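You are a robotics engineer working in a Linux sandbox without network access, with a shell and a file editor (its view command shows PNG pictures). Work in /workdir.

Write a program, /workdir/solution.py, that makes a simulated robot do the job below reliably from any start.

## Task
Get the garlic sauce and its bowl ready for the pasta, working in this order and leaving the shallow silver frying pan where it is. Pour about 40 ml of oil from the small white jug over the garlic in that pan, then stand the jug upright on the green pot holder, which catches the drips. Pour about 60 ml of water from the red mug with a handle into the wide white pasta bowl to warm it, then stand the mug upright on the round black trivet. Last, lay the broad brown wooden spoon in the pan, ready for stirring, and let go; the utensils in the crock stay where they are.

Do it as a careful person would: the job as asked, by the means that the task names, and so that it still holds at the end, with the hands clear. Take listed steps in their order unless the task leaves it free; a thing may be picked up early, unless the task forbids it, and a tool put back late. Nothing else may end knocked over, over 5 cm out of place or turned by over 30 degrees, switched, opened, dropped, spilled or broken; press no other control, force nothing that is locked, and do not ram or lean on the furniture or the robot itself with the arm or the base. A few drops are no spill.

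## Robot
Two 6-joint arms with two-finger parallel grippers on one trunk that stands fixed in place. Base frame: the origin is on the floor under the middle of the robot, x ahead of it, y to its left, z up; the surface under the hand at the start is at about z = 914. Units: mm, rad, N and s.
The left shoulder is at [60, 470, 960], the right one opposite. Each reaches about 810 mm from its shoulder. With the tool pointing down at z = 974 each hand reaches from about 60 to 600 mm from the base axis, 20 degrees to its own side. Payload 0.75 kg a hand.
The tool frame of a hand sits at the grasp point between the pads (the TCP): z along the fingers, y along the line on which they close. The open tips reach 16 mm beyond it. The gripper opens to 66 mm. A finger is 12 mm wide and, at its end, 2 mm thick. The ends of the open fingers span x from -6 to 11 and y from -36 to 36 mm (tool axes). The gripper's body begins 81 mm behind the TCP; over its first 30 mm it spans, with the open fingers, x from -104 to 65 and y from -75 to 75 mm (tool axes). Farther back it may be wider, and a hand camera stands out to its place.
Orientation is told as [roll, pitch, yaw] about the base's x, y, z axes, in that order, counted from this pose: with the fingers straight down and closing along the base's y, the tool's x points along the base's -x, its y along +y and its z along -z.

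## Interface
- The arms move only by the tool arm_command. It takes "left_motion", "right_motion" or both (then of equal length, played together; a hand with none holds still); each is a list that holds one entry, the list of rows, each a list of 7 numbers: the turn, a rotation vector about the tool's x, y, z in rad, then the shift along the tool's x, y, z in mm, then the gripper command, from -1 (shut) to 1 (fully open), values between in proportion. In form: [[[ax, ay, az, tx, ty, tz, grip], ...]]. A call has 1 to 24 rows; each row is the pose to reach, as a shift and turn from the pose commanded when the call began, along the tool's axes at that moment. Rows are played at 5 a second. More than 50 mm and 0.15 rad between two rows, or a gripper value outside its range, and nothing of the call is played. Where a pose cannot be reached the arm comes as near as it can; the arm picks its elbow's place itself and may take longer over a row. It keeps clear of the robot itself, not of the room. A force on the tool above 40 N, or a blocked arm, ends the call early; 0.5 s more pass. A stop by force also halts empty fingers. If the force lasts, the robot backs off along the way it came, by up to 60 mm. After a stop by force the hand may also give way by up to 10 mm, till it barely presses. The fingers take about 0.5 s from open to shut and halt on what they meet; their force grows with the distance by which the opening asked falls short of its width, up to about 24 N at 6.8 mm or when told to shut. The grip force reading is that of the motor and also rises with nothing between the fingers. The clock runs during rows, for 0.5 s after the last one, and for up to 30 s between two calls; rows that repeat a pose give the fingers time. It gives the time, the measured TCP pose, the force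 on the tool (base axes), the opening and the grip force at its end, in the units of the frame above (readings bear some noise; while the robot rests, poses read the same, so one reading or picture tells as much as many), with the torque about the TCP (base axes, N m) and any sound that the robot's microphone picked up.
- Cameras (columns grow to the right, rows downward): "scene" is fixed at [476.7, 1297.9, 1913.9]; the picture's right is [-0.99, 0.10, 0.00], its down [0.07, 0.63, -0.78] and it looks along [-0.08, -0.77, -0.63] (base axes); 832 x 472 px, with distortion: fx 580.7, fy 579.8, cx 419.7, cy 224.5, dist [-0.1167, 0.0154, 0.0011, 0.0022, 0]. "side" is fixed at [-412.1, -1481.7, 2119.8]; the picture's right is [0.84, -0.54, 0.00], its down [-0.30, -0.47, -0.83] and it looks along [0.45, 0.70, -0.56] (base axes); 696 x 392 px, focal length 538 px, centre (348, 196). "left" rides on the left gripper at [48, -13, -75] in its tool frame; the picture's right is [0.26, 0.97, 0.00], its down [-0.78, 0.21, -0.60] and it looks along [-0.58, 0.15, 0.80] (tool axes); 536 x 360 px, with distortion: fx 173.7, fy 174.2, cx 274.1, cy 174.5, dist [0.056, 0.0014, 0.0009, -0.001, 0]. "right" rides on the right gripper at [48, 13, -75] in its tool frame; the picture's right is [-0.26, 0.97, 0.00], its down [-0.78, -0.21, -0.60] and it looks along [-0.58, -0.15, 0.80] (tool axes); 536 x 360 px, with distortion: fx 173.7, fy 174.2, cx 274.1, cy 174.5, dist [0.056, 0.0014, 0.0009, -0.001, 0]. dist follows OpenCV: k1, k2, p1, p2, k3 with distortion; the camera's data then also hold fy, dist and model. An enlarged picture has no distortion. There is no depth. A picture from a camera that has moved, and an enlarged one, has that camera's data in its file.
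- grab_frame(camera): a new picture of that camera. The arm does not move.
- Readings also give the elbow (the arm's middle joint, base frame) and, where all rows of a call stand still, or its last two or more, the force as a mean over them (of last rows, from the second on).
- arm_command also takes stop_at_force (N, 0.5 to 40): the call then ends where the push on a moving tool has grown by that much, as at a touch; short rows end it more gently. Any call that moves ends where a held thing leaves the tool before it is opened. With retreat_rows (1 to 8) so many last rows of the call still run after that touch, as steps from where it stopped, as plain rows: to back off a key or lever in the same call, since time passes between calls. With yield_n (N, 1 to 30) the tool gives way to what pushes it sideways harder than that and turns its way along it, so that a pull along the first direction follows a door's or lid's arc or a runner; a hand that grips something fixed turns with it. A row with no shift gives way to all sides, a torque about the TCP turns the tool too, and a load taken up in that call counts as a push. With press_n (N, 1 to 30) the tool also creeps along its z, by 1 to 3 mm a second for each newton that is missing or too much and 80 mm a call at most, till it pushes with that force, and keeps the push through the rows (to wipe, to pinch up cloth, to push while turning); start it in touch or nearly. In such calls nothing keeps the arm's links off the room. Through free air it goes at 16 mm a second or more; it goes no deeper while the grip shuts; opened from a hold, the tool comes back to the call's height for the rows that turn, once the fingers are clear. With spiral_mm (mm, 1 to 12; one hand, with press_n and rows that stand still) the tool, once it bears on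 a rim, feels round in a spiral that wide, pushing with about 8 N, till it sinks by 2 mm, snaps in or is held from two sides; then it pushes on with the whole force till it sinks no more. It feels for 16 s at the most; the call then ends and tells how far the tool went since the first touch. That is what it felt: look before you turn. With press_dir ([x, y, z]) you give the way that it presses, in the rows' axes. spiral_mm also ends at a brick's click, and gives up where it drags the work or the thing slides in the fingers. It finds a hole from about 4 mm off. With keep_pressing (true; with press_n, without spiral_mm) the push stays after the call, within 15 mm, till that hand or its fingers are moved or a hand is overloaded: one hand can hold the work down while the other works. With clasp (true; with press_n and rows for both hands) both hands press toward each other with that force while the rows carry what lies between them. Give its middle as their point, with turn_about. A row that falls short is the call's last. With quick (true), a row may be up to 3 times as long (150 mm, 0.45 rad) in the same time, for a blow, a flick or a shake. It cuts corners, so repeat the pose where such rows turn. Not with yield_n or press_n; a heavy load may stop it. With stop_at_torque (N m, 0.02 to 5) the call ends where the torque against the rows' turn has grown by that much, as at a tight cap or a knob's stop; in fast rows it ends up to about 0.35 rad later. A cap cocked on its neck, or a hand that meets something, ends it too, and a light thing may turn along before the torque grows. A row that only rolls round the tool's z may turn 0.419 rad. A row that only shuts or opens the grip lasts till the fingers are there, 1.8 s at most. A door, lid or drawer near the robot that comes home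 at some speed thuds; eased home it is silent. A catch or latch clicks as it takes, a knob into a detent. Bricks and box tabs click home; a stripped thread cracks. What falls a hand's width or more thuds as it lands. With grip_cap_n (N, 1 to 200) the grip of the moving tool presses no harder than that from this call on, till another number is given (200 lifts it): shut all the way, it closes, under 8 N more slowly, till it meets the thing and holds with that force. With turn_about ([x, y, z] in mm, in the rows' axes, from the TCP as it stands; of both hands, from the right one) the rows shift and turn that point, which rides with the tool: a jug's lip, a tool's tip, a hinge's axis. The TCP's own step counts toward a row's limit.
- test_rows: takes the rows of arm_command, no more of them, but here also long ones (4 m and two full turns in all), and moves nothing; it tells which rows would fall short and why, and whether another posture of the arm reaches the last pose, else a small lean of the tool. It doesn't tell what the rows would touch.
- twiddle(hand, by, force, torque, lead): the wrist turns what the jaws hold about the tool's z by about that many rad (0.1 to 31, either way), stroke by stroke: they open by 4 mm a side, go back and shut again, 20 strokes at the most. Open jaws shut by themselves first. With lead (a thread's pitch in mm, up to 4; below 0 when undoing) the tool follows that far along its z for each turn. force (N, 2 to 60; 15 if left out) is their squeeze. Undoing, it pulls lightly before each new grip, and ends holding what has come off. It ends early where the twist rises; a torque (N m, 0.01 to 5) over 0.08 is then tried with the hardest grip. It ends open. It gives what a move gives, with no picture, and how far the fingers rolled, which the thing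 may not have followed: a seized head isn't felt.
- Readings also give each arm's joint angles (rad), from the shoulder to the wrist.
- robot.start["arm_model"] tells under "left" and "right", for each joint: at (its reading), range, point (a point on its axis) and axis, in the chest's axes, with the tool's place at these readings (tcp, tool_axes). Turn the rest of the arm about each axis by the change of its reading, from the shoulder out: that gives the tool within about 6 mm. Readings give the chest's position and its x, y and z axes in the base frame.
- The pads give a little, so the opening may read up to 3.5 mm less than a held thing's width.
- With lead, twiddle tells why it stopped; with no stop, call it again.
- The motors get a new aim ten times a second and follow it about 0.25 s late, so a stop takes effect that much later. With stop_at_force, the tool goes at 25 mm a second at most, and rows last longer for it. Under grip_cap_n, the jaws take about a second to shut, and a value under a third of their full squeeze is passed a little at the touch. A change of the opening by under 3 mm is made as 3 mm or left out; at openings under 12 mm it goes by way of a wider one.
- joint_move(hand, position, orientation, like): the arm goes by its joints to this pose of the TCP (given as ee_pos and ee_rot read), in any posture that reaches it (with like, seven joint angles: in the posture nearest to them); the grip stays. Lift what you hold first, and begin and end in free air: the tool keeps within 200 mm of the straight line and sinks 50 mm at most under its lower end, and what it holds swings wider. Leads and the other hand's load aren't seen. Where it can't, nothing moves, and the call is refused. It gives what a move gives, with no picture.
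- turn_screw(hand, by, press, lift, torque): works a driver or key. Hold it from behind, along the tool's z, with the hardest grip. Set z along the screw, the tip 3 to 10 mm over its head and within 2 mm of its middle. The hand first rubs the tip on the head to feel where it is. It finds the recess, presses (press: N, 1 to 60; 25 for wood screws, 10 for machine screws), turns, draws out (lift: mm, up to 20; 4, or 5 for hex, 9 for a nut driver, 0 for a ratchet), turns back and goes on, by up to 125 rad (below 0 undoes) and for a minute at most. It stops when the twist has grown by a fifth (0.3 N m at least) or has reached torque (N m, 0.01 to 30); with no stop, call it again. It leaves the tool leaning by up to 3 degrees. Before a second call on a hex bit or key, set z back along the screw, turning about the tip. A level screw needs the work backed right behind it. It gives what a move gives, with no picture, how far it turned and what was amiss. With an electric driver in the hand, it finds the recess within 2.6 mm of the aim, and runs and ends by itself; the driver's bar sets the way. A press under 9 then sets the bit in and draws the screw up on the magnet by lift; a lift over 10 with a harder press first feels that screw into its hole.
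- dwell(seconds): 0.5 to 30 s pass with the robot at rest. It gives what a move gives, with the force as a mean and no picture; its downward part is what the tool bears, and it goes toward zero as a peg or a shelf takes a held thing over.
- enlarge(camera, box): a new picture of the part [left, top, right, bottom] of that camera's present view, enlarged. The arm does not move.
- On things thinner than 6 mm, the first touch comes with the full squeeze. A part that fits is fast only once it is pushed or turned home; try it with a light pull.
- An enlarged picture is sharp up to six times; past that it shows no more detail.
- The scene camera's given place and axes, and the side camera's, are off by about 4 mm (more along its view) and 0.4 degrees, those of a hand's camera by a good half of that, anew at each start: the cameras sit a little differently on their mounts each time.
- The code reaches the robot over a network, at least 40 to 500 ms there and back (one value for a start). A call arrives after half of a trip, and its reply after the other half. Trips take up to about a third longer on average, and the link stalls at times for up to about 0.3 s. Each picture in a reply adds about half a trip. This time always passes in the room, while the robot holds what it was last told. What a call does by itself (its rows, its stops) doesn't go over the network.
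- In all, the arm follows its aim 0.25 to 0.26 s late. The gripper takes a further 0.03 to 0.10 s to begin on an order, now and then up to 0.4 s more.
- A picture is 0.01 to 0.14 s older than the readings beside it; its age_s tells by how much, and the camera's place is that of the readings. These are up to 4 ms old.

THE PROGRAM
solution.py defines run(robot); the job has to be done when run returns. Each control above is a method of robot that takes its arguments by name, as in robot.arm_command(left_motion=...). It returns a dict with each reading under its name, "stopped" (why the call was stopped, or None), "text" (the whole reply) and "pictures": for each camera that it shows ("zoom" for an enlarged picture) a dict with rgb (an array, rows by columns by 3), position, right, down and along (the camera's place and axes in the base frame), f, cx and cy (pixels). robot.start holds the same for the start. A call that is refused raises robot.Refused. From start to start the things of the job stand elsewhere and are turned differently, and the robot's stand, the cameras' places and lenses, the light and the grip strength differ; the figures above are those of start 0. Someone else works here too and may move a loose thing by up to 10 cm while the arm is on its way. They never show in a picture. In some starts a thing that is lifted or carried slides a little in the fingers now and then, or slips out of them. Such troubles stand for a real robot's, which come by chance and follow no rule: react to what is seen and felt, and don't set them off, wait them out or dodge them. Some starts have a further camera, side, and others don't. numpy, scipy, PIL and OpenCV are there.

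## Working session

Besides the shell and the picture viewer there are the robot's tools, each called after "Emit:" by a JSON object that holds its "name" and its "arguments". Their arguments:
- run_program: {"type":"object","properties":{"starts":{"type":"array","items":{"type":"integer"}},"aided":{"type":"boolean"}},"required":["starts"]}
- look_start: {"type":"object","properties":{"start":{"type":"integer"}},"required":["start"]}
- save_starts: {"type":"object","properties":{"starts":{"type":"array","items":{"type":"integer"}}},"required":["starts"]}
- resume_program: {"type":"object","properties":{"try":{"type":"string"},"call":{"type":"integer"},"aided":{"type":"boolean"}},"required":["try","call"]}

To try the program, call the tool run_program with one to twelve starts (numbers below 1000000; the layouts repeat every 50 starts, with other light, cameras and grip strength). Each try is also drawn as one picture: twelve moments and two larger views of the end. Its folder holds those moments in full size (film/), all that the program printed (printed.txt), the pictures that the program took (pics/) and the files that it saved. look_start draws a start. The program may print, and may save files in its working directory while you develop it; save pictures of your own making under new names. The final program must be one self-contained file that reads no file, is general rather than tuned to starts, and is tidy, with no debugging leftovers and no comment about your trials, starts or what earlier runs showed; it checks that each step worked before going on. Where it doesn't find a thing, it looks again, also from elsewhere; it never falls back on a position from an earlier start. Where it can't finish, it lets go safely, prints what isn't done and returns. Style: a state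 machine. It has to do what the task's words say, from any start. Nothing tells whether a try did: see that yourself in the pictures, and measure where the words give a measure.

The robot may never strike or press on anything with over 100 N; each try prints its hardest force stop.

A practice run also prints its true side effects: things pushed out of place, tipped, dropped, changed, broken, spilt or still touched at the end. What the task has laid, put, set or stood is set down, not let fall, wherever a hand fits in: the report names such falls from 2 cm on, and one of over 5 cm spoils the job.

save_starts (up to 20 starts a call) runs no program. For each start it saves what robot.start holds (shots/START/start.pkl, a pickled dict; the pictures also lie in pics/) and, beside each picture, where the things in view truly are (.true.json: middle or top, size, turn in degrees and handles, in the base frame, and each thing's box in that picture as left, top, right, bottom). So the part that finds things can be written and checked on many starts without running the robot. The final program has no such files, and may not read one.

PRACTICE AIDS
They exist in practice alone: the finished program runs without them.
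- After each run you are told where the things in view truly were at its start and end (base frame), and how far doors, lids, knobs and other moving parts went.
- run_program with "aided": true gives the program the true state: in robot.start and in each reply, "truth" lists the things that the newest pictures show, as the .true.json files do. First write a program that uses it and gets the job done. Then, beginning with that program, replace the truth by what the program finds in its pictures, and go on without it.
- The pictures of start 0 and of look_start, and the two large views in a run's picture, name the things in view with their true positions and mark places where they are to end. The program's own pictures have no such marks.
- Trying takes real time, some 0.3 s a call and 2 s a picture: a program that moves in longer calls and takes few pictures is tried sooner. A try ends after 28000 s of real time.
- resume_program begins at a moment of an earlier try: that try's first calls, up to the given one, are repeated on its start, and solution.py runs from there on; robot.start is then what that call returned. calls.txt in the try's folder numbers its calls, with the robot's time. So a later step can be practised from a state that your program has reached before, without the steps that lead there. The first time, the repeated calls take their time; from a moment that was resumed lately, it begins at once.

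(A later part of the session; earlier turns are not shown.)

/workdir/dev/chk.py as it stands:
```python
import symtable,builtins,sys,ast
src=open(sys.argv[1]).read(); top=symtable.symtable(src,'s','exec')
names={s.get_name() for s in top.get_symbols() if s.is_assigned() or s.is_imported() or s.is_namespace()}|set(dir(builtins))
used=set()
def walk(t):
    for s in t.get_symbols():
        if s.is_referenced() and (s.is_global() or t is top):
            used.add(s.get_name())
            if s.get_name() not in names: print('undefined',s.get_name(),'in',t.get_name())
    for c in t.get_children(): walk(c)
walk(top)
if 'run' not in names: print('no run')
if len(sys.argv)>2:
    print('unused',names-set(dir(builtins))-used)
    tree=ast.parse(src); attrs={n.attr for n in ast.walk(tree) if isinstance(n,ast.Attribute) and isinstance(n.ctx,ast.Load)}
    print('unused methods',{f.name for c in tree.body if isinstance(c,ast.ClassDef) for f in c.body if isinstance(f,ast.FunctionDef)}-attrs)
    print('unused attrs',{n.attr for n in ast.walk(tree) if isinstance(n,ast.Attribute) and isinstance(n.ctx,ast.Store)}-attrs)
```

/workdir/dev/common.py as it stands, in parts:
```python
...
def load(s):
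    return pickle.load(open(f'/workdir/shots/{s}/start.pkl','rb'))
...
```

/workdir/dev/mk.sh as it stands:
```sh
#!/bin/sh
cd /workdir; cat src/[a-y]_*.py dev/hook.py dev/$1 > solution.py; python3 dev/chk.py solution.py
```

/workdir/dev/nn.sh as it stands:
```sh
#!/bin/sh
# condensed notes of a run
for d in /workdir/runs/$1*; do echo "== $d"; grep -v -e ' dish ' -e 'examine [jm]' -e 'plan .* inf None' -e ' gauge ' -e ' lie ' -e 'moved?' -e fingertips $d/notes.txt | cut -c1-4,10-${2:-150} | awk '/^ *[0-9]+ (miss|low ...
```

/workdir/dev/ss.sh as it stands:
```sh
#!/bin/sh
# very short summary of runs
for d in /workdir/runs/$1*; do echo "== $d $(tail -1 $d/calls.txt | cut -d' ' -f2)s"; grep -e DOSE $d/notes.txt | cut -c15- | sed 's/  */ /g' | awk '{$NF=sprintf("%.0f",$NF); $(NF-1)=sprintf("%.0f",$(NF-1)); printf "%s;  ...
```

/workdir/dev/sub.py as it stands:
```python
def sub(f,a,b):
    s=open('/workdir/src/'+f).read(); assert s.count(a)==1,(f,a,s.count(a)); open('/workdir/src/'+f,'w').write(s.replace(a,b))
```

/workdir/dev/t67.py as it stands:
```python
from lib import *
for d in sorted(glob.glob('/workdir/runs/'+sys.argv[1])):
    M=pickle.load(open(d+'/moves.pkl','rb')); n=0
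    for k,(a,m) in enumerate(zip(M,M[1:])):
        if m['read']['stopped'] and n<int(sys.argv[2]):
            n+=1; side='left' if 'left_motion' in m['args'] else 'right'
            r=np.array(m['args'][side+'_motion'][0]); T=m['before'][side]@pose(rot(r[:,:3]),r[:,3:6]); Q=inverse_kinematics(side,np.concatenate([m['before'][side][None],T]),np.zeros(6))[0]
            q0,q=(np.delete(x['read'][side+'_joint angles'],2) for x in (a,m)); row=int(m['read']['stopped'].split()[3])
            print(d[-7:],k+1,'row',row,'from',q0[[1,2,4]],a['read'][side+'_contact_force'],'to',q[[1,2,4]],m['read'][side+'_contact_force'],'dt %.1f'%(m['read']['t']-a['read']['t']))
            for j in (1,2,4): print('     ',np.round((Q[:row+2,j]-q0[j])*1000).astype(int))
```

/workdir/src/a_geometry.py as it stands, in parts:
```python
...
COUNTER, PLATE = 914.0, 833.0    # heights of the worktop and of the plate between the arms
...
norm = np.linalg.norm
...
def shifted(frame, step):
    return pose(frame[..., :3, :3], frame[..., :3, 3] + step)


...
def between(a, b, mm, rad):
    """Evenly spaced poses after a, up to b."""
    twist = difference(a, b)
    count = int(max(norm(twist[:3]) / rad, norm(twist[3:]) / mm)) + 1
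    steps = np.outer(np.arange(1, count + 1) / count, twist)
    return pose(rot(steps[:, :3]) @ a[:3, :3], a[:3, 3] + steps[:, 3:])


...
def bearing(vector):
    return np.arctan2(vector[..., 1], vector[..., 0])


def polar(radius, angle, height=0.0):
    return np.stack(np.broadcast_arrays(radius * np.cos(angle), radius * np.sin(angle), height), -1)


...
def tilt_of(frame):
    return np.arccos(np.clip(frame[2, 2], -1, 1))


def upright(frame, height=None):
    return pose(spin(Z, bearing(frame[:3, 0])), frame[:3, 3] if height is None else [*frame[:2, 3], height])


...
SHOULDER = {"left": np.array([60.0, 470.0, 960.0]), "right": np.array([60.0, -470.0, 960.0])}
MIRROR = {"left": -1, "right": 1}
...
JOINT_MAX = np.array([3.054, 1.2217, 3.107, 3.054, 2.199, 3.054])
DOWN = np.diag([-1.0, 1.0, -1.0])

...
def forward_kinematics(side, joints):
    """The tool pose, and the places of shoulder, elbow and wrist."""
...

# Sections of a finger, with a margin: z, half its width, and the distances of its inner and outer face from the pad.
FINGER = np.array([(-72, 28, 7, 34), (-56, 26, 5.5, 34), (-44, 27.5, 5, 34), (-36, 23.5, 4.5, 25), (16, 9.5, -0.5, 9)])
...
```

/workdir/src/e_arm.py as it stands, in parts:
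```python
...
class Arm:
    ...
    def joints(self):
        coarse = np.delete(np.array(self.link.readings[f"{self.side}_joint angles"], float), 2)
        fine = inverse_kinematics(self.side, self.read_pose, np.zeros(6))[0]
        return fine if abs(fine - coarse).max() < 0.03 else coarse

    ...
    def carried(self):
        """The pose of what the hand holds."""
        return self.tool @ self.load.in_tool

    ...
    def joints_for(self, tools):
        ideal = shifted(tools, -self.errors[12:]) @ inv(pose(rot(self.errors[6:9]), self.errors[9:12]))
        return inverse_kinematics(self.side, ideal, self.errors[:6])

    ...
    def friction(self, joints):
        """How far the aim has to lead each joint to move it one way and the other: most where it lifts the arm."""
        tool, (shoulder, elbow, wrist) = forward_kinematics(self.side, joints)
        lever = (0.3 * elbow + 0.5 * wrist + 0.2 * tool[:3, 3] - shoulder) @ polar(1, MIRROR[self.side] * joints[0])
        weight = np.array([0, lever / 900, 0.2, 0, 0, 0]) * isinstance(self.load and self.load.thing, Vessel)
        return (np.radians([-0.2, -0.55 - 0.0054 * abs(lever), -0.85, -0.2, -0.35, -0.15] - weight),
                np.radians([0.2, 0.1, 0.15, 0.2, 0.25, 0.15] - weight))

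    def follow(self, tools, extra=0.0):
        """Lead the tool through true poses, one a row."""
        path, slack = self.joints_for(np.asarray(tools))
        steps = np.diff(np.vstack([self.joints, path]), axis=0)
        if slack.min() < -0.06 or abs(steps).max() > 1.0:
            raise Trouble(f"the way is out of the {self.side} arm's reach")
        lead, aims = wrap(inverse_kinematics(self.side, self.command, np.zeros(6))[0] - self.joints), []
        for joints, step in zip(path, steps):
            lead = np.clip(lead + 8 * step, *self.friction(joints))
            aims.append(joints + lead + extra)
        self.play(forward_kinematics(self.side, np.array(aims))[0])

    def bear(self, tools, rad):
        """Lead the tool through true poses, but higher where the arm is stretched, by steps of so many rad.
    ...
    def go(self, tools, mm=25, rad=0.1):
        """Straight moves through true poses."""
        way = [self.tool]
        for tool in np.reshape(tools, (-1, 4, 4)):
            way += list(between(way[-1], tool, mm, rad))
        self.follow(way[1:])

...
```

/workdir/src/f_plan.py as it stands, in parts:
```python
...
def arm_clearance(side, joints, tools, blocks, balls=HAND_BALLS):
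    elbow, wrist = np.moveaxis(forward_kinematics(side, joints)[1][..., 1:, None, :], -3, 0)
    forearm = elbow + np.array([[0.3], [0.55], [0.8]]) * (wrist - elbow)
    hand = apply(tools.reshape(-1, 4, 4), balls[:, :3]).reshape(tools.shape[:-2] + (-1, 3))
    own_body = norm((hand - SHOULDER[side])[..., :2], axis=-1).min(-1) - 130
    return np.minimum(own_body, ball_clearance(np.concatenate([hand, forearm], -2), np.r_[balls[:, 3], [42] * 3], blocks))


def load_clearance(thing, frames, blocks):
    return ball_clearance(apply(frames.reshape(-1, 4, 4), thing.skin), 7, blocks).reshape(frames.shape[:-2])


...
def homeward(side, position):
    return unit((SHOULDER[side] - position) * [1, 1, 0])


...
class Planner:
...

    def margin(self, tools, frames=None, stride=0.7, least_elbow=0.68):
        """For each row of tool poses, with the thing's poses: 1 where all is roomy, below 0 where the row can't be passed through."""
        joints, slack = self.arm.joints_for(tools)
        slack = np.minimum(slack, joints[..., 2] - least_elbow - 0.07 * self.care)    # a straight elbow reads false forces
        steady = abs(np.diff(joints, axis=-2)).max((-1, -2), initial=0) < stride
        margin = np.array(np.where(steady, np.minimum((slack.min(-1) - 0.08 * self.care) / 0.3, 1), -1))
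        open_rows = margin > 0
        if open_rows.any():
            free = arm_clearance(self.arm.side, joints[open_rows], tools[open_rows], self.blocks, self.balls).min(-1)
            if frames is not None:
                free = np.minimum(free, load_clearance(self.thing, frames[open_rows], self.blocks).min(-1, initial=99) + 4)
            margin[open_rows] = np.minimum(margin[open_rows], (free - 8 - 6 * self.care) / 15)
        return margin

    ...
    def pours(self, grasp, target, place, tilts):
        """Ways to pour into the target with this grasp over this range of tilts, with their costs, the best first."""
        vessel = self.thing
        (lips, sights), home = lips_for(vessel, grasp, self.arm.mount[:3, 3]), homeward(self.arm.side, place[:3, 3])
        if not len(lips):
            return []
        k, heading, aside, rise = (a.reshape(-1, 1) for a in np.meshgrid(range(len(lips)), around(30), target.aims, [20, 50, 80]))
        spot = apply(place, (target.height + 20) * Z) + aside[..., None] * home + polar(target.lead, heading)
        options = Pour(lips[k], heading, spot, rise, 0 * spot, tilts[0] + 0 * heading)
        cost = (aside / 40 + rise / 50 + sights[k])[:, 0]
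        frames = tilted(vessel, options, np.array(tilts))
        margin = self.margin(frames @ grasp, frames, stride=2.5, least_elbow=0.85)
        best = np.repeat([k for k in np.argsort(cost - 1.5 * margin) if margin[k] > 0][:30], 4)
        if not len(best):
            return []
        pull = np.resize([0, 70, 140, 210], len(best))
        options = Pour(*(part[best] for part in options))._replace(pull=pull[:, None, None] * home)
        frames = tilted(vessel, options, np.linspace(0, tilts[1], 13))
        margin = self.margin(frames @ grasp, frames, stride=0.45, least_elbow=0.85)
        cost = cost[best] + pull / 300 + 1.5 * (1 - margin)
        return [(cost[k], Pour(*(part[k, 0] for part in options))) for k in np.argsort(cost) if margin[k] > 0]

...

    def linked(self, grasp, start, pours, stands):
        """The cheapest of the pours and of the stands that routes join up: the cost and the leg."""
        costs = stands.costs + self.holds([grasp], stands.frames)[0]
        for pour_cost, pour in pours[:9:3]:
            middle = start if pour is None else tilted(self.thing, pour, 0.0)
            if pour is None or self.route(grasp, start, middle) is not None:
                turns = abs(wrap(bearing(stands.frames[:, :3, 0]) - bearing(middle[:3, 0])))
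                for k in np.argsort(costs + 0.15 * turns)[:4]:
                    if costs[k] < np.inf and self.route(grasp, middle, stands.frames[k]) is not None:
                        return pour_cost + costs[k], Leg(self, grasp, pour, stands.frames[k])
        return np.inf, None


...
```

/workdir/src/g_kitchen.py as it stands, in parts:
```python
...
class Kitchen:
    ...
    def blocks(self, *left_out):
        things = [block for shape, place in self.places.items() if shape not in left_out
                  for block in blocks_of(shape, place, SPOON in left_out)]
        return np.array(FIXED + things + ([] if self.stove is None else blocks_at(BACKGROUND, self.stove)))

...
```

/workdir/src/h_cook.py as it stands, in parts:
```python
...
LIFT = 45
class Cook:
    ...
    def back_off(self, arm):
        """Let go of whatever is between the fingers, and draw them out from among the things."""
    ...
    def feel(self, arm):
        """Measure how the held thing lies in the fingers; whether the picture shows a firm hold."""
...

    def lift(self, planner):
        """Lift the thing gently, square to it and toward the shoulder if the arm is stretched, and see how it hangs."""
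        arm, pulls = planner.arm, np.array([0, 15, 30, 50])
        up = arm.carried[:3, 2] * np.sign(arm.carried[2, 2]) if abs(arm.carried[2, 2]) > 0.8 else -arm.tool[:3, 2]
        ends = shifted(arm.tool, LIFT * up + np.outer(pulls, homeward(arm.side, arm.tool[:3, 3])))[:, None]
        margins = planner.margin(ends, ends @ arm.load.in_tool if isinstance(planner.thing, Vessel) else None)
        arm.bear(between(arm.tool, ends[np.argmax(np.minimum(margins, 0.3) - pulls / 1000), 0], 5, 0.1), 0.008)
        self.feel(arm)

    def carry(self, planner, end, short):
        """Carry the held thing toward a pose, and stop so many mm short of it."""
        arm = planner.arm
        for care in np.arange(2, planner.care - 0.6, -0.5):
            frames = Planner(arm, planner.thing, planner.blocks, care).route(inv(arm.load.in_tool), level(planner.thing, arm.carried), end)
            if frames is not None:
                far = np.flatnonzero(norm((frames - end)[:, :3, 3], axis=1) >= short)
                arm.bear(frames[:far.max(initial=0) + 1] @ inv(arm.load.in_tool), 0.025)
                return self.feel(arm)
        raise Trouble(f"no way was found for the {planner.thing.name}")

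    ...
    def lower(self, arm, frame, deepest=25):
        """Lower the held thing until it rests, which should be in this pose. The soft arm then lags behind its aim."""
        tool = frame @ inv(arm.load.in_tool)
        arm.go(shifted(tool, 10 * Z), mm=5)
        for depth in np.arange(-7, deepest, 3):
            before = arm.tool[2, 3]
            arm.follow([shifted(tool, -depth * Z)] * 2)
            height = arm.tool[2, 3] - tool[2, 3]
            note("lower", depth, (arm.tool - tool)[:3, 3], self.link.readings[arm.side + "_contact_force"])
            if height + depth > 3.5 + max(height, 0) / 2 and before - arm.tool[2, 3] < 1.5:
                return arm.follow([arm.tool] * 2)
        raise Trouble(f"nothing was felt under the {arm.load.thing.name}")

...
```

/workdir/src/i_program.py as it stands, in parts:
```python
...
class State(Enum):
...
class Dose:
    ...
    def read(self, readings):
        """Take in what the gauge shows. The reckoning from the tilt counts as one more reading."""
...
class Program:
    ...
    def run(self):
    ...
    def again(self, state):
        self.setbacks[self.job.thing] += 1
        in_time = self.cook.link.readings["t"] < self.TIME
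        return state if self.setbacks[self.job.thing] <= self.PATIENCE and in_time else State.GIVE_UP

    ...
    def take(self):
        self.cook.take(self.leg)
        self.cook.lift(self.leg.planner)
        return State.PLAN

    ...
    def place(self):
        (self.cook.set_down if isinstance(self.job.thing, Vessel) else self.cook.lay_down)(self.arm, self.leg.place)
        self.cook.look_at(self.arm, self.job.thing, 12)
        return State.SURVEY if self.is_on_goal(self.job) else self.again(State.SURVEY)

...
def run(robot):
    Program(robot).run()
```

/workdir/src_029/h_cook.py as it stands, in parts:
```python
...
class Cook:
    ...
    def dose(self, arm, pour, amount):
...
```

```bash
cd /workdir/dev; export OMP_NUM_THREADS=1; cat > p1.py <<'E'
from sub import sub
sub('a_geometry.py','''# Sections of a finger''','''def lever(side, joints):
    """How far from the shoulder the weight of the arm and its load acts."""
    tool, links = forward_kinematics(side, joints)
    middle = 0.3 * links[..., 1, :] + 0.5 * links[..., 2, :] + 0.2 * tool[..., :3, 3]
    return norm((middle - SHOULDER[side])[..., :2], axis=-1)


# Sections of a finger''')
sub('a_geometry.py','''DOWN = np.diag''','''LONGEST_LEVER = 462    # beyond it the shoulder can hold a vessel, but not raise it
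DOWN = np.diag''')
sub('e_arm.py','''        tool, (shoulder, elbow, wrist) = forward_kinematics(self.side, joints)
        lever = (0.3 * elbow + 0.5 * wrist + 0.2 * tool[:3, 3] - shoulder) @ polar(1, MIRROR[self.side] * joints[0])
        weight = np.array([0, lever / 900, 0.2, 0, 0, 0])''','''        length = lever(self.side, joints)
        weight = np.array([0, length / 900, 0.2, 0, 0, 0])''')
sub('e_arm.py','0.0054 * abs(lever)','0.0054 * length')
sub('f_plan.py','''stride=0.7, least_elbow=0.68):''','''stride=0.7, pouring=False):''')
sub('f_plan.py','''        slack = np.minimum(slack, joints[..., 2] - least_elbow - 0.07 * self.care)    # a straight elbow reads false forces
''','''        slack = np.minimum(slack, joints[..., 2] - (0.85 if pouring else 0.68) - 0.07 * self.care)    # a straight elbow reads false forces
        if pouring:
            slack = np.minimum(slack, (LONGEST_LEVER + 5 - lever(self.arm.side, joints)) / 60)
''')
sub('f_plan.py','''stride=2.5, least_elbow=0.85)''','''stride=2.5, pouring=True)''')
sub('f_plan.py','''stride=0.45, least_elbow=0.85)''','''stride=0.45, pouring=True)''')
s=open('/workdir/src/h_cook.py').read(); a=s.index('    def lift(self, planner):'); b=s.index("    def carry(self")
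sub('h_cook.py',s[a:b],'''    def lift(self, planner):
        """Lift the thing gently and square to it, and see how it hangs. A vessel that stands too far off is slid nearer first."""
        arm, pulls, is_vessel = planner.arm, np.array([0, 15, 30, 50]), isinstance(planner.thing, Vessel)
        home = homeward(arm.side, arm.tool[:3, 3])
        steps = shifted(arm.tool, np.outer(np.arange(0, 80, 2), home))
        too_far = lever(arm.side, arm.joints_for(steps)[0]) > LONGEST_LEVER
        if is_vessel and too_far.any():
            arm.follow(steps[too_far], np.array([0, 0.005, 0, 0, 0, 0]))
            self.feel(arm)
        up = arm.carried[:3, 2] * np.sign(arm.carried[2, 2]) if abs(arm.carried[2, 2]) > 0.8 else -arm.tool[:3, 2]
        ends = shifted(arm.tool, LIFT * up + np.outer(pulls, home))[:, None]
        margins = planner.margin(ends, ends @ arm.load.in_tool if is_vessel else None)
        arm.bear(between(arm.tool, ends[np.argmax(np.minimum(margins, 0.3) - pulls / 1000), 0], 5, 0.1), 0.008)
        self.feel(arm)

''')
sub('h_cook.py','''        arm.go(shifted(tool, 10 * Z), mm=5)
''','''        arm.bear(between(arm.tool, shifted(tool, 10 * Z), 5, 0.1), 0.008)
''')
E
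python3 p1.py; cat > e22.py <<'E'
def run2(robot):
    p=Program(robot); p.jobs[0].dose.poured=99; p.run()
E
./mk.sh e22.py; for s in 2 30; do grep -n -e 'STATE SURVEY' -e 'STATE PLAN mug' ../runs/046_start$s/notes.txt | head -6 | tr '\n' ' '; python3 - <<E
import pickle
M=pickle.load(open('/workdir/runs/046_start$s/moves.pkl','rb'))
for l in open('/workdir/runs/046_start$s/notes.txt'):
    if 'STATE PLAN mug' in l: k=int(l.split()[0]); print(k,k+M[k-1]['npic'],M[k-1]['read']['t']); print(open('/workdir/runs/046_start$s/calls.txt').readlines()[k+M[k-1]['npic']-1]); break
E
done; python3 t67.py '046_start30' 9 | tail -4;  grep -v -e 'plan .* inf None' -e 'moved?' -e ' gauge ' ../runs/046_start30/notes.txt | sed -n '/STATE PLAN mug/,$p' | grep -e plan -e 'in hand' -e miss -e gap -e lower -e STATE| cut -c1-4,10-140 | grep -B12 -A8 -m2 'STATE PLACE' | tail -21
```

```text
4: 17    4 STATE SURVEY jug  53: 42   42 STATE SURVEY jug  132: 80   74 STATE SURVEY jug  169:113   85 STATE SURVEY jug  176:115   88 STATE PLAN mug  115 193 398.1
193 398.1 s joint_move

4: 17    4 STATE SURVEY jug  50: 37   40 STATE SURVEY jug  155: 91   82 STATE SURVEY jug  191:120   94 STATE SURVEY jug  198:122   97 STATE PLAN mug  218:131  112 STATE PLAN mug  122 220 426.1
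220 426.1 s joint_move

start30 223 row 2 from [0.75 0.62 1.26] [-7.9, 2.8, -2.7] to [0.74 0.65 1.24] [22.1, -7.4, 11.9] dt 1.6
      [-21 -73 -73]
      [-8 28 28]
      [ -6 -20 -20]
184 STATE POUR mug 
185 in hand support 0.42 [ 0.37 -0.12  0.01] tip [-18.42 -31.03  81.33] tilt 79.0 gap 4.8 #161
186 in hand support 0.40 [ 0.03 -0.47 -0.03] tip [-18.57 -31.01  81.86] tilt 81.1 gap 4.8 #162
187 STATE GAUGE mug 
188 in hand support 0.50 [-0.32 -0.35 -0.03] tip [-18.33 -30.98  81.7 ] tilt 43.6 gap 4.6 #163
189 in hand support 0.48 [ 0.11 -0.35 -0.04] tip [-18.61 -30.98  82.22] tilt 54.3 gap 4.6 #165
190 in hand support 0.43 [-0.13 -0.32  0.06] tip [-18.82 -30.93  82.24] tilt 62.4 gap 4.6 #167
191 in hand support 0.45 [ 0.07 -0.1   0.09] tip [-18.48 -31.07  82.72] tilt 0.3 gap 4.6 #169
191 STATE PLAN mug 
191 plan 1 1 12.185  left az -125 lean 0.36 sight 0.0 place [ 95.   0. 833.] 
191 STATE CARRY mug 
196 in hand support 0.40 [-2.21  0.14 -2.55] tip [-19.48 -31.51  83.92] tilt 2.2 gap 3.6 #170
196 STATE PLACE mug 
198 lower -7 [-1.69 -0.57  5.13] [0.2, -3.3, 2.8] 
199 lower -4 [-0.29 -0.07  4.63] [-1.1, 3.0, 1.1] 
200 lower -1 [-0.19 -1.67  2.11] [-3.1, -13.3, 11.3] 
201 lower 2 [-0.68 -2.17  1.61] [-1.6, -15.0, 14.0] 
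202 lower 5 [-0.38 -1.97  1.3 ] [-2.7, -9.0, 13.8] 
203 in hand support 0.49 [-0.21 -1.15  0.86] tip [-19.99 -31.25  82.85] tilt 1.3 gap 3.6 #174
205 STATE SURVEY mug 
209 STATE PLAN mug 
```

```bash
cd /workdir/dev; grep -v -e 'plan .* inf None' -e 'moved?' -e ' gauge ' ../runs/046_start30/notes.txt | tail -52 | cut -c1-4,10-120 | awk '!/lower/ || NR%4==0'
```

```text
184 DOSE [38. 38. 35.] 58.0 20.215 
184 STATE POUR mug 
185 in hand support 0.42 [ 0.37 -0.12  0.01] tip [-18.42 -31.03  81.33] tilt 79.0 gap 4.8 #161
186 in hand support 0.40 [ 0.03 -0.47 -0.03] tip [-18.57 -31.01  81.86] tilt 81.1 gap 4.8 #162
187 PEAK 82.183 81.099 
187 STATE GAUGE mug 
188 in hand support 0.50 [-0.32 -0.35 -0.03] tip [-18.33 -30.98  81.7 ] tilt 43.6 gap 4.6 #163
189 in hand support 0.48 [ 0.11 -0.35 -0.04] tip [-18.61 -30.98  82.22] tilt 54.3 gap 4.6 #165
190 in hand support 0.43 [-0.13 -0.32  0.06] tip [-18.82 -30.93  82.24] tilt 62.4 gap 4.6 #167
190 DOSE [33.  30.5 29. ] 63.5 18.574 
191 in hand support 0.45 [ 0.07 -0.1   0.09] tip [-18.48 -31.07  82.72] tilt 0.3 gap 4.6 #169
191 STATE PLAN mug 
191 plan 1 1 12.185  left az -125 lean 0.36 sight 0.0 place [ 95.   0. 833.] 
191 STATE CARRY mug 
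196 in hand support 0.40 [-2.21  0.14 -2.55] tip [-19.48 -31.51  83.92] tilt 2.2 gap 3.6 #170
196 STATE PLACE mug 
201 lower 2 [-0.68 -2.17  1.61] [-1.6, -15.0, 14.0] 
203 in hand support 0.49 [-0.21 -1.15  0.86] tip [-19.99 -31.25  82.85] tilt 1.3 gap 3.6 #174
205 look mug support 0.56 shift [-1.29  0.36  0.76  7.5   1.11  0.52] #175
205 STATE SURVEY mug 
209 STATE PLAN mug 
209 plan 1 0 7.522  left az  131 lean 0.75 sight 9.0 place [678. 240. 932.] 
209 plan 0.5 0 6.847  left az  131 lean 0.75 sight 9.0 place [678. 240. 932.] 
209 STATE APPROACH mug 
211 look mug support 0.53 shift [ 0.3  -0.39 -0.3   1.65  4.45 -0.2 ] #178
211 STATE TAKE mug 
214 look mug support 0.58 shift [ 0.16 -0.14 -0.53 -1.34  0.09 -0.16] #179
214 miss [-0.37 -0.31  0.36 -0.13  0.91  0.08] [-5.0, 11.4, -1.0] 
215 look mug support 0.57 shift [ 0.03 -0.15  0.    0.5  -0.29 -0.54] #180
215 miss [-0.07  0.07 -0.02 -0.1   0.21 -0.01] [-2.2, 12.7, 2.5] 
216 gap 9.3 
216 in hand support 0.57 [-0.62 -1.13  3.16] tip [-26.9   20.74  80.57] tilt 1.4 gap 9.3 #181
217 in hand support 0.43 [ 0.    1.46 -7.93] tip [-27.73  21.95  81.24] tilt 0.2 gap 6.5 #182
217 STATE PLAN mug 
217 plan 1 0 3.419  left az  134 lean 0.74 sight 9.0 place [678. 240. 932.] 
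217 STATE CARRY mug 
221 in hand support 0.48 [-6.32  8.38 -4.29] tip [-28.17  22.63  83.98] tilt 10.1 gap 4.9 #183
221 STATE PLACE mug 
224 STATE GIVE_UP mug 
224 in hand support 0.51 [-0.43  0.47 -1.13] tip [-28.18  22.75  84.49] tilt 0.7 gap 4.9 #187
228 in hand support 0.52 [-0.74  0.42  0.25] tip [-28.15  22.7   84.76] tilt 2.3 gap 4.9 #188
232 in hand support 0.54 [-0.97  0.18  0.53] tip [-28.07  22.64  85.19] tilt 1.9 gap 4.9 #189
234 lower -7 [ 1.99 -0.38  9.06] [-0.1, -1.9, 3.8] 
238 lower 5 [ 2.41 -0.69  0.36] [-0.7, 1.7, 10.2] 
```

Emit:
{"name": "resume_program", "arguments": {"try": "046_start2", "call": 193, "aided": true}}

```text
start 2: the program ran to its end; ended at 398 s after 0 calls; force stops 0; side effects: none; picture: runs/047_start2/film.png
truly, at the start (base frame, mm): milk jug middle [548.0, 123.0, 964.0], turned 178.0 degrees; frying pan middle [579.0, -242.0, 978.0], turned -118.0 degrees; pot holder middle [560.0, 280.0, 920.0], turned -90.0 degrees; mug middle [711.0, 120.0, 961.0], turned 13.0 degrees; pasta bowl middle [559.0, 560.0, 936.0], turned -108.0 degrees; trivet middle [760.0, 280.0, 923.0], turned -90.0 degrees; wooden spoon middle [738.0, -544.0, 943.0], turned -90.0 degrees; front right burner knob middle [453.0, -569.0, 838.0], turned to 0.0 degrees (shut 0.0, open 165.0); oven knob middle [453.0, -367.0, 838.0], turned to 0.0 degrees (shut 0.0, open 265.0); back right burner knob middle [453.0, -669.0, 838.0], turned to 0.0 degrees (shut 0.0, open 165.0); burner grate middle [622.0, -588.0, 922.0], turned -90.0 degrees; back left burner knob middle [453.0, -65.0, 838.0], turned to 0.0 degrees (shut 0.0, open 165.0)
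truly, at the end (base frame, mm): milk jug middle [533.0, 278.0, 974.0], turned 165.0 degrees; frying pan middle [579.0, -242.0, 978.0], turned -118.0 degrees; pot holder middle [561.0, 278.0, 920.0], turned -90.0 degrees; mug middle [711.0, 120.0, 961.0], turned 13.0 degrees; pasta bowl middle [559.0, 560.0, 936.0], turned -108.0 degrees; trivet middle [760.0, 280.0, 923.0], turned -90.0 degrees; wooden spoon middle [738.0, -544.0, 943.0], turned -90.0 degrees
truly, parts that move: front right burner knob turns from 0 (shut) to 165 (open) degrees: 0 at the start, 0 to 0 on the way, 0 at the end; oven knob turns from 0 (shut) to 265 (open) degrees: 0 at the start, 0 to 0 on the way, 0 at the end; back right burner knob turns from 0 (shut) to 165 (open) degrees: 0 at the start, 0 to 0 on the way, 0 at the end; back left burner knob turns from 0 (shut) to 165 (open) degrees: 0 at the start, 0 to 0 on the way, 0 at the end; front left burner knob turns from 0 (shut) to 165 (open) degrees: 0 at the start, 0 to 0 on the way, 0 at the end; top drawer slides from 0 (shut) to 575 (open) mm: 0 at the start, 0 to 0 on the way, 0 at the end; second drawer slides from 0 (shut) to 575 (open) mm: 0 at the start, 0 to 0 on the way, 0 at the end
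Traceback (most recent call last):
  File "solution.py", line 1977, in _init
    def _init(self,link,side): _init0(self,link,side); STATE['arms'][side]=self
                               ~~~~~~^^^^^^^^^^^^^^^^
  File "solution.py", line 818, in __init__
    self.view = Picture(link.readings["pictures"][side])
                        ~~~~~~~~~~~~~~~~~~~~~~~~~^^^^^^
KeyError: 'left'
```

```bash
cd /workdir/dev; cat > e22.py <<'E'
def run2(robot):
    robot.start['pictures']={}
    for c in ('left','right','scene','side'):
        try: robot.start['pictures'].update(robot.grab_frame(camera=c)['pictures'])
        except robot.Refused: pass
    p=Program(robot); p.jobs[0].dose.poured=99; p.run()
E
./mk.sh e22.py; tail -8 ../runs/046_start30/calls.txt; python3 - <<'E'
import pickle,numpy as np
M=pickle.load(open('/workdir/runs/046_start30/moves.pkl','rb'))
for m in M[-7:]: r=m['read']; print(m['control'],r['t'],r['left_ee_pos'],r['left_finger_gap'],r['left_joint angles'],r['stopped'])
E
```

```text
429 858.2 s arm_command
430 860.2 s arm_command
431 863.3 s arm_command
432 866.3 s arm_command
433 868.2 s joint_move
434 870.1 s joint_move
435 872.0 s joint_move
436 873.8 s joint_move
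arm_command 860.2 [78.1, 15.9, 925.6] 33.1 [1.468, 0.129, 0.0, 1.972, 0.283, 0.545, 2.417] None
arm_command 863.3 [85.7, 55.2, 998.8] 33.1 [1.447, -0.091, 0.0, 1.977, 0.19, 0.747, 2.484] None
arm_command 866.3 [89.4, 95.5, 1071.7] 33.1 [1.433, -0.276, 0.0, 1.92, 0.136, 0.972, 2.52] None
joint_move 868.2 [310.1, 232.7, 1090.0] 33.1 [0.703, -0.33, 0.0, 1.878, 0.106, 1.154, 1.892] None
joint_move 870.1 [367.6, 465.4, 1123.2] 33.1 [-0.031, -0.415, 0.0, 1.826, 0.073, 1.332, 1.258] None
joint_move 872.0 [258.2, 648.8, 1147.6] 33.1 [-0.764, -0.485, 0.0, 1.775, 0.04, 1.517, 0.628] None
joint_move 873.8 [77.0, 687.2, 1180.8] 33.1 [-1.494, -0.581, 0.0, 1.712, 0.002, 1.698, 0.002] None
```

Emit:
{"name": "resume_program", "arguments": {"try": "046_start2", "call": 193, "aided": true}}

```text
start 2: the program ran to its end; ended at 1011 s after 313 calls; force stops 0; side effects: none; picture: runs/048_start2/film.png
truly, at the start (base frame, mm): milk jug middle [548.0, 123.0, 964.0], turned 178.0 degrees; frying pan middle [579.0, -242.0, 978.0], turned -118.0 degrees; pot holder middle [560.0, 280.0, 920.0], turned -90.0 degrees; mug middle [711.0, 120.0, 961.0], turned 13.0 degrees; pasta bowl middle [559.0, 560.0, 936.0], turned -108.0 degrees; trivet middle [760.0, 280.0, 923.0], turned -90.0 degrees; wooden spoon middle [738.0, -544.0, 943.0], turned -90.0 degrees; front right burner knob middle [453.0, -569.0, 838.0], turned to 0.0 degrees (shut 0.0, open 165.0); oven knob middle [453.0, -367.0, 838.0], turned to 0.0 degrees (shut 0.0, open 265.0); back right burner knob middle [453.0, -669.0, 838.0], turned to 0.0 degrees (shut 0.0, open 165.0); burner grate middle [622.0, -588.0, 922.0], turned -90.0 degrees; back left burner knob middle [453.0, -65.0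, 838.0], turned to 0.0 degrees (shut 0.0, open 165.0)
truly, at the end (base frame, mm): milk jug middle [533.0, 278.0, 974.0], turned 165.0 degrees; frying pan middle [579.0, -242.0, 978.0], turned -118.0 degrees; pot holder middle [561.0, 278.0, 920.0], turned -90.0 degrees; mug middle [735.0, 261.0, 979.0], turned -83.0 degrees; pasta bowl middle [559.0, 560.0, 936.0], turned -108.0 degrees; trivet middle [760.0, 280.0, 923.0], turned -90.0 degrees; wooden spoon middle [623.0, -216.0, 970.0], turned -75.0 degrees
truly, parts that move: front right burner knob turns from 0 (shut) to 165 (open) degrees: 0 at the start, 0 to 0 on the way, 0 at the end; oven knob turns from 0 (shut) to 265 (open) degrees: 0 at the start, 0 to 0 on the way, 0 at the end; back right burner knob turns from 0 (shut) to 165 (open) degrees: 0 at the start, 0 to 0 on the way, 0 at the end; back left burner knob turns from 0 (shut) to 165 (open) degrees: 0 at the start, 0 to 0 on the way, 0 at the end; front left burner knob turns from 0 (shut) to 165 (open) degrees: 0 at the start, 0 to 0 on the way, 0 at the end; top drawer slides from 0 (shut) to 575 (open) mm: 0 at the start, 0 to 0 on the way, 0 at the end; second drawer slides from 0 (shut) to 575 (open) mm: 0 at the start, 0 to 0 on the way, 0 at the end
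```

```bash
cd /workdir/dev; ./ss.sh 048; ./nn.sh 048 | grep -v -e 'plan ' -e PEAK -e 'look ' | awk '/in hand/{n++; if(n%2)next} 1' | cut -c1-110 | head -50
```

```text
== /workdir/runs/048_start2 1010.1s
[119. 118.5 118.5] 0 12; [60.5 60.5 60.5] 58 8; [56.5 57.5 57. ] 62 8; 
== /workdir/runs/048_start2
 24 miss [ 0.25 -0.18  0.67 -1.46 -0.99  0.51] [-24.6, 14.7, -0.6] 
 25 gap 9.4 
 26 in hand support 0.39 [-2.91 -7.34 11.22] tip [14.88 34.21 87.08] tilt 9.0 gap 5.8 #20
 31 in hand support 0.39 [ 1.16 -1.17 -0.07] tip [14.92 34.66 88.38] tilt 2.1 gap 5.8 #22
 37 lower 5 [-1.4  -0.15 -1.26] [-4.2, 0.3, 13.4] 
 57 miss [-0.74 -0.32 -0.69  0.02  0.96 -1.46] [-0.1, 7.3, -2.4] 
 58 gap 5.0 
 58 in hand support 0.51 [0.29 0.51 5.54] tip [  3.67 -34.94  75.05] tilt 0.3 gap 5.0 #33
 62 in hand support 0.43 [-0.13  0.4  -0.22] tip [  3.59 -34.98  74.91] tilt 0.5 gap 5.0 #35
 64 in hand support 0.43 [-0.06  0.01  0.01] tip [  3.61 -35.07  75.23] tilt 24.7 gap 5.0 #41
 65 DOSE [119.  118.5 118.5] 0.0 12 
 67 in hand support 0.43 [ 0.9  -0.02  2.48] tip [  2.83 -35.15  75.68] tilt 67.9 gap 5.0 #48
 70 in hand support 0.41 [ 0.23  0.26 -1.52] tip [  3.71 -34.89  75.19] tilt 28.6 gap 5.0 #50
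 72 in hand support 0.43 [-0.01  0.03  2.18] tip [  2.2  -35.15  75.36] tilt 51.7 gap 5.0 #54
 72 DOSE [60.5 60.5 60.5] 58.0 7.855 
 74 in hand support 0.44 [0.05 0.02 0.02] tip [  2.71 -35.09  75.58] tilt 71.6 gap 5.0 #60
 77 in hand support 0.43 [-0.1  -0.11 -0.92] tip [  3.95 -34.95  75.34] tilt 43.9 gap 5.0 #63
 78 DOSE [56.5 57.5 57. ] 61.683 8.038 
 79 in hand support 0.41 [-0.39  0.18 -0.27] tip [  3.26 -34.95  75.14] tilt 0.5 gap 5.0 #67
 88 lower 5 [-0.8  -0.01 -1.41] [-1.1, 1.0, 11.2] 
 89 in hand support 0.46 [ 0.05 -0.06  0.  ] tip [  2.99 -34.87  74.9 ] tilt 0.2 gap 5.0 #72
103 miss [-0.2   0.67  0.21 -0.62 -1.75 -0.63] [0.4, -7.5, 1.4] 
104 gap 10.1 
105 in hand support 0.40 [ 10.03  15.71 -12.51] tip [-25.05 -32.3   99.46] tilt 19.9 gap 6.1 #80
115 lower 11 [ 0.02 -0.53 -7.27] [0.8, 0.0, 10.0] 
116 in hand support 0.40 [0.09 0.   0.24] tip [-25.18 -32.48  98.4 ] tilt 0.5 gap 6.1 #85
130 miss [-0.07 -0.26 -0.35 -1.4   0.02  0.78] [0.9, -0.3, 9.4] 
131 gap 9.0 
132 in hand support 0.41 [-2.41 -4.03 -6.78] tip [ 20.17 -27.81  87.93] tilt 3.2 gap 7.2 #94
143 lower 5 [-0.62 -1.75  1.64] [-6.0, -1.0, 5.1] 
144 in hand support 0.41 [ 1.57  0.49 -1.46] tip [ 21.02 -28.33  88.85] tilt 1.9 gap 6.1 #99
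150 examine spoon [ 740. -560.  939.] 0.541 0.972 [ 735.56 -550.91  938.63] [-0.38  0.01  0.92] #104
176 miss [ 0.29 -0.3  -0.18 -0.67  0.27  5.82] [-12.1, 2.0, 1.1] 
177 gap 7.6 
179 in hand support 0.46 [-0.05 -0.03 -1.71] tip [61.79 -9.31 -9.07] tilt 60.5 gap 7.6 #114
183 laid [ 0.75 -1.46 -3.97] 7.6 
```

Emit:
{"name": "resume_program", "arguments": {"try": "046_start30", "call": 220, "aided": true}}

```text
start 30: the program ran to its end; ended at 698 s after 120 calls; force stops 9, the hardest at 40 N; side effects: mug is still touched; mug does not stay where it was left; picture: runs/049_start30/film.png
truly, at the start (base frame, mm): milk jug middle [460.0, 78.0, 964.0], turned 178.0 degrees; frying pan middle [529.0, -292.0, 978.0], turned -118.0 degrees; pot holder middle [510.0, 230.0, 920.0], turned -90.0 degrees; mug middle [656.0, 61.0, 961.0], turned -80.0 degrees; pasta bowl middle [538.0, 500.0, 936.0], turned -170.0 degrees; trivet middle [710.0, 230.0, 923.0], turned -90.0 degrees; wooden spoon middle [688.0, -594.0, 943.0], turned -90.0 degrees; oven knob middle [403.0, -417.0, 838.0], turned to 0.0 degrees (shut 0.0, open 265.0); front right burner knob middle [403.0, -619.0, 838.0], turned to 0.0 degrees (shut 0.0, open 165.0); burner grate middle [572.0, -638.0, 922.0], turned -90.0 degrees; back right burner knob middle [403.0, -719.0, 838.0], turned to 0.0 degrees (shut 0.0, open 165.0); front left burner knob middle [403.0, -215.0, 838.0], turned to 0.0 degrees (shut 0.0, open 165.0); burner grate middle [572.0, -200.0, 922.0], turned -90.0 degrees
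truly, at the end (base frame, mm): milk jug middle [497.0, 279.0, 973.0], turned 119.0 degrees; frying pan middle [529.0, -292.0, 978.0], turned -118.0 degrees; pot holder middle [510.0, 230.0, 920.0], turned -90.0 degrees; mug middle [637.0, 95.0, 970.0], turned -78.0 degrees; pasta bowl middle [538.0, 500.0, 936.0], turned -170.0 degrees; trivet middle [710.0, 230.0, 923.0], turned -90.0 degrees; wooden spoon middle [688.0, -594.0, 943.0], turned -90.0 degrees; garlic dish middle [820.0, 50.0, 937.0], turned -90.0 degrees; salt shaker middle [870.0, 175.0, 958.0], turned -90.0 degrees; top drawer middle [702.0, 271.0, 785.0], slid to 0.0 (shut 0.0, open 575.0); fettuccine nest middle [853.0, 325.0, 937.0], turned 10.0 degrees; pepper mill middle [920.0, 50.0, 1004.0], turned -90.0 degrees; fettuccine nest middle [923.0, 284.0, 937.0], turned -90.0 degrees; blue plate middle [900.0, 325.0, 922.0], turned -90.0 degrees; burner grate middle [572.0, -200.0, 922.0], turned -90.0 degrees; cast iron griddle middle [799.0, -148.0, 1027.0], turned 120.0 degrees
truly, parts that move: oven knob turns from 0 (shut) to 265 (open) degrees: 0 at the start, 0 to 0 on the way, 0 at the end; front right burner knob turns from 0 (shut) to 165 (open) degrees: 0 at the start, 0 to 0 on the way, 0 at the end; back right burner knob turns from 0 (shut) to 165 (open) degrees: 0 at the start, 0 to 0 on the way, 0 at the end; front left burner knob turns from 0 (shut) to 165 (open) degrees: 0 at the start, 0 to 0 on the way, 0 at the end; back left burner knob turns from 0 (shut) to 165 (open) degrees: 0 at the start, 0 to 0 on the way, 0 at the end; top drawer slides from 0 (shut) to 575 (open) mm: 0 at the start, 0 to 0 on the way, 0 at the end; second drawer slides from 0 (shut) to 575 (open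) mm: 0 at the start, 0 to 0 on the way, 0 at the end
PLACE: the left arm stopped in row 2 (left hand): the force on the tool passed its limit at 40 N (the readings are from after the stop); the commanded pose is now the measured one
CARRY: the left arm stopped in row 6 (left hand): the force on the tool passed its limit at 40 N (the readings are from after the stop); the commanded pose is now the measured one
PLAN: no way was found for the mug
PLAN: no way was found for the mug
CARRY: the left arm stopped in row 4 (left hand): the force on the tool passed its limit at 40 N (the readings are from after the stop); the commanded pose is now the measured one
PLAN: no way was found for the mug
PLAN: no way was found for the mug
RECOVER: the left arm stopped in row 4 (left hand): the force on the tool passed its limit at 40 N (the readings are from after the stop); the commanded pose is now the measured one
RECOVER: the left arm stopped in row 4 (left hand): the force on the tool passed its limit at 40 N (the readings are from after the stop); the commanded pose is now the measured one
RECOVER: the left arm stopped in row 4 (left hand): the force on the tool passed its limit at 40 N (the readings are from after the stop); the commanded pose is now the measured one
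Not done: about 62 ml of water are missing in the bowl.
Not done: the mug is not known to rest on the trivet.
Not done: the spoon is not known to rest on the pan.
```

```bash
cd /workdir/dev; export OMP_NUM_THREADS=1; grep -v -e 'plan .* inf None' -e 'moved?' -e ' gauge ' -e 'look ' ../runs/049_start30/notes.txt | sed -n '/STATE PLAN mug/,$p' | cut -c1-4,10-120 | grep -v STATE | head -24; python3 t67.py 049* 3; python3 - <<'E'
from lib import *
M=pickle.load(open('/workdir/runs/049_start30/moves.pkl','rb'))
for k,m in enumerate(M):
    if m['load']['left'] and k<42:
        q=np.delete(m['read']['left_joint angles'],2); t=[t for t in m['truth'] if t['name']=='mug']
        print(k+1,q[1:3],'lever %.0f'%lever('left',q),m['read']['left_ee_pos'],[(x['centre'],x['tilt']) for x in t])
E
```

```text
 17 plan 1 1 26.268  left az  153 lean 0.90 sight 9.0 place [ 95.   0. 833.] 
 17 plan 0.5 1 25.467  left az  153 lean 0.90 sight 9.0 place [ 95.   0. 833.] 
 17 plan 0 1 17.054  left az  153 lean 0.90 sight 9.0 place [ 95.   0. 833.] 
 17 plan -0.5 1 16.079  left az  153 lean 0.90 sight 9.0 place [ 95.   0. 833.] 
 22 miss [-0.1   0.26 -0.16  0.62 -0.01 -0.  ] [9.5, -5.6, -3.6] 
 23 miss [-0.35 -0.44  0.78 -1.74 -0.35  1.59] [-20.9, 13.1, -2.1] 
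 24 gap 8.7 
 24 in hand support 0.33 [-0.65 -2.61 -5.19] tip [-27.41  20.85  87.42] tilt 2.4 gap 8.7 #19
 25 in hand support 0.37 [ 0.61 -1.04  6.54] tip [-32.32  17.13  92.77] tilt 3.7 gap 5.9 #20
 26 in hand support 0.37 [ 0.99 -0.06  1.75] tip [-32.16  17.77  93.7 ] tilt 2.8 gap 5.9 #21
 26 plan 0.5 0 1.33  left az  159 lean 0.86 sight 9.0 place [651.  82. 914.] 
 27 in hand support 0.36 [ 0.83  0.39 -0.18] tip [-32.04  17.92  93.59] tilt 1.4 gap 5.9 #22
 30 lower -7 [-0.31  0.26  0.91] [23.3, -15.7, -3.5] 
 31 lower -4 [-1.09  0.85  0.6 ] [31.4, -20.9, 2.0] 
 32 lower -1 [ 0.23 -0.05  3.09] [-14.2, 7.8, -10.6] 
 33 lower 2 [ 1.93  3.17 -0.6 ] [12.6, -7.5, 8.5] 
 34 lower 5 [ 2.73  3.56 -1.11] [12.1, -5.5, 12.2] 
 35 in hand support 0.38 [-0.88 -0.8  -0.31] tip [-31.63  18.19  92.31] tilt 1.0 gap 5.7 #26
 39 plan 1 1 26.05  left az  153 lean 0.90 sight 9.0 place [ 95.   0. 833.] 
 39 plan 0.5 1 25.224  left az  153 lean 0.90 sight 9.0 place [ 95.   0. 833.] 
 39 plan 0 1 16.958  left az  153 lean 0.90 sight 9.0 place [ 95.   0. 833.] 
 39 plan -0.5 1 15.977  left az  153 lean 0.90 sight 9.0 place [ 95.   0. 833.] 
 46 miss [ 0.32  0.37 -0.28  3.08  2.81 -2.74] [-18.3, 12.3, -5.9] 
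 48 miss [-0.37 -0.01  0.14  0.87  0.47 -0.63] [-1.0, 1.8, -4.0] 
start30 56 row 2 from [0.76 0.76 0.81] [30.4, -18.5, 3.0] to [0.76 0.77 0.79] [10.9, -6.8, 4.5] dt 1.6
      [-59 -69 -69]
      [-11 -16 -16]
      [ -9 -19 -19]
start30 57 row 6 from [0.76 0.77 0.79] [10.9, -6.8, 4.5] to [0.76 0.74 0.84] [9.6, -5.2, 3.5] dt 3.1
      [  1 -41 -73 -83 -83 -83 -83 -52]
      [ -1 -10 -36 -53 -53 -53 -53 -33]
      [ 0 12 31 58 58 62 62 42]
start30 58 row 4 from [0.76 0.74 0.84] [9.6, -5.2, 3.5] to [0.76 0.73 0.89] [8.4, -4.3, 4.1] dt 23.6
      [   2  -48  -86 -109 -132 -155]
      [ -4  -9 -35 -46 -58 -70]
      [  5  19  44  79 113 148]
25 [0.62 1.06] lever 463 [642.3, 125.2, 1013.4] [([646.0, 71.0, 967.0], 8)]
26 [0.61 0.95] lever 461 [642.1, 129.6, 1051.6] [([646.0, 77.0, 1003.0], 8)]
27 [0.67 0.84] lever 471 [642.8, 124.4, 1046.1] [([645.0, 75.0, 994.0], 7)]
28 [0.71 0.8 ] lever 480 [652.0, 122.2, 1033.9] [([651.0, 72.0, 982.0], 6)]
29 [0.74 0.81] lever 486 [657.7, 118.6, 1016.9] [([657.0, 69.0, 965.0], 6)]
30 [0.74 0.81] lever 486 [657.5, 117.3, 1015.8] [([657.0, 67.0, 965.0], 6)]
31 [0.73 0.83] lever 484 [656.7, 117.9, 1015.5] [([657.0, 67.0, 965.0], 6)]
32 [0.73 0.83] lever 484 [658.0, 117.0, 1018.0] [([658.0, 66.0, 968.0], 7)]
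33 [0.73 0.84] lever 484 [659.7, 120.2, 1014.3] [([659.0, 69.0, 965.0], 6)]
34 [0.73 0.85] lever 484 [660.5, 120.6, 1013.8] [([660.0, 69.0, 965.0], 6)]
35 [0.73 0.85] lever 484 [660.6, 120.7, 1013.7] [([660.0, 69.0, 965.0], 6)]
```

```bash
cd /workdir/dev; export OMP_NUM_THREADS=1; cat > p1.py <<'E'
from sub import sub
s=open('/workdir/src/h_cook.py').read(); a=s.index('    def lift(self, planner):'); b=s.index("    def carry(self")
sub('h_cook.py',s[a:b],'''    def draw_nearer(self, planner):
        """Slide the pinched vessel over the counter toward the shoulder, and let go of it there."""
        arm, vessel, in_tool, start = planner.arm, planner.thing, planner.arm.load.in_tool, planner.arm.tool
        steps, arm.load = planner.slide(start, self.places[vessel]), None
        arm.follow(shifted(start, steps))
        self.places[vessel] = upright(arm.tool @ in_tool, COUNTER)
        self.back_off(arm)

    def lift(self, planner):
        """Lift the thing gently, square to it and toward the shoulder if the arm is stretched, and see how it hangs."""
        arm, pulls = planner.arm, np.array([0, 15, 30, 50])
        up = arm.carried[:3, 2] * np.sign(arm.carried[2, 2]) if abs(arm.carried[2, 2]) > 0.8 else -arm.tool[:3, 2]
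        ends = shifted(arm.tool, LIFT * up + np.outer(pulls, homeward(arm.side, arm.tool[:3, 3])))[:, None]
        margins = planner.margin(ends, ends @ arm.load.in_tool if isinstance(planner.thing, Vessel) else None)
        arm.bear(between(arm.tool, ends[np.argmax(np.minimum(margins, 0.3) - pulls / 1000), 0], 5, 0.1), 0.008)
        self.feel(arm)

''')
sub('f_plan.py','''    def linked(self''','''    def slide(self, tool, place):
        """The steps of the straight, free way over the counter that brings the pinched thing nearest to the shoulder."""
        side = self.arm.side
        steps = polar(np.arange(0, 111, 2.5), bearing(homeward(side, place[:3, 3])) + np.linspace(-0.9, 0.9, 7)[:, None])
        tools = shifted(tool, steps)
        free = np.minimum(load_clearance(self.thing, shifted(place, steps), self.blocks[1:]) - 25,
                          arm_clearance(side, self.arm.joints_for(tools)[0], tools, self.blocks) - 8)
        reached = np.minimum.accumulate(free, axis=1) >= min(free[0, 0] - 1, 0)
        best = np.where(reached, norm(place[:3, 3] + steps - SHOULDER[side], axis=-1), np.inf).min(1).argmin()
        return steps[best, reached[best]]

    def linked(self''')
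s=open('/workdir/src/e_arm.py').read(); a=s.index('        length = lever(self.side, joints)'); b=s.index("    def follow(self")
sub('e_arm.py',s[a:b],'''        length, loaded = lever(self.side, joints), isinstance(self.load and self.load.thing, Vessel)
        weight = np.array([0, length / 900, 0.2, 0, 0, 0]) * loaded
        raising = 1.0 if loaded and length > LONGEST_LEVER + 10 else 0.55 + 0.0054 * length
        return (np.radians([-0.2, -raising, -0.85, -0.2, -0.35, -0.15] - weight),
                np.radians([0.2, 0.1, 0.15, 0.2, 0.25, 0.15] - weight))

''')
sub('i_program.py','''        self.cook.take(self.leg)
        self.cook.lift(self.leg.planner)
''','''        """Take the thing up. A vessel on the counter that the arm barely reaches is only drawn nearer, to be taken anew."""
        self.cook.take(self.leg)
        strained = lever(self.arm.side, self.arm.joints) > LONGEST_LEVER or np.pi - tilt_of(self.leg.grasp) > 0.8
        if strained and isinstance(self.job.thing, Vessel) and self.places[self.job.thing][2, 3] == COUNTER:
            self.cook.draw_nearer(self.leg.planner)
            return self.again(State.SURVEY)
        self.cook.lift(self.leg.planner)
''')
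E
python3 p1.py; ./mk.sh e22.py
```

```text
(no output)
```

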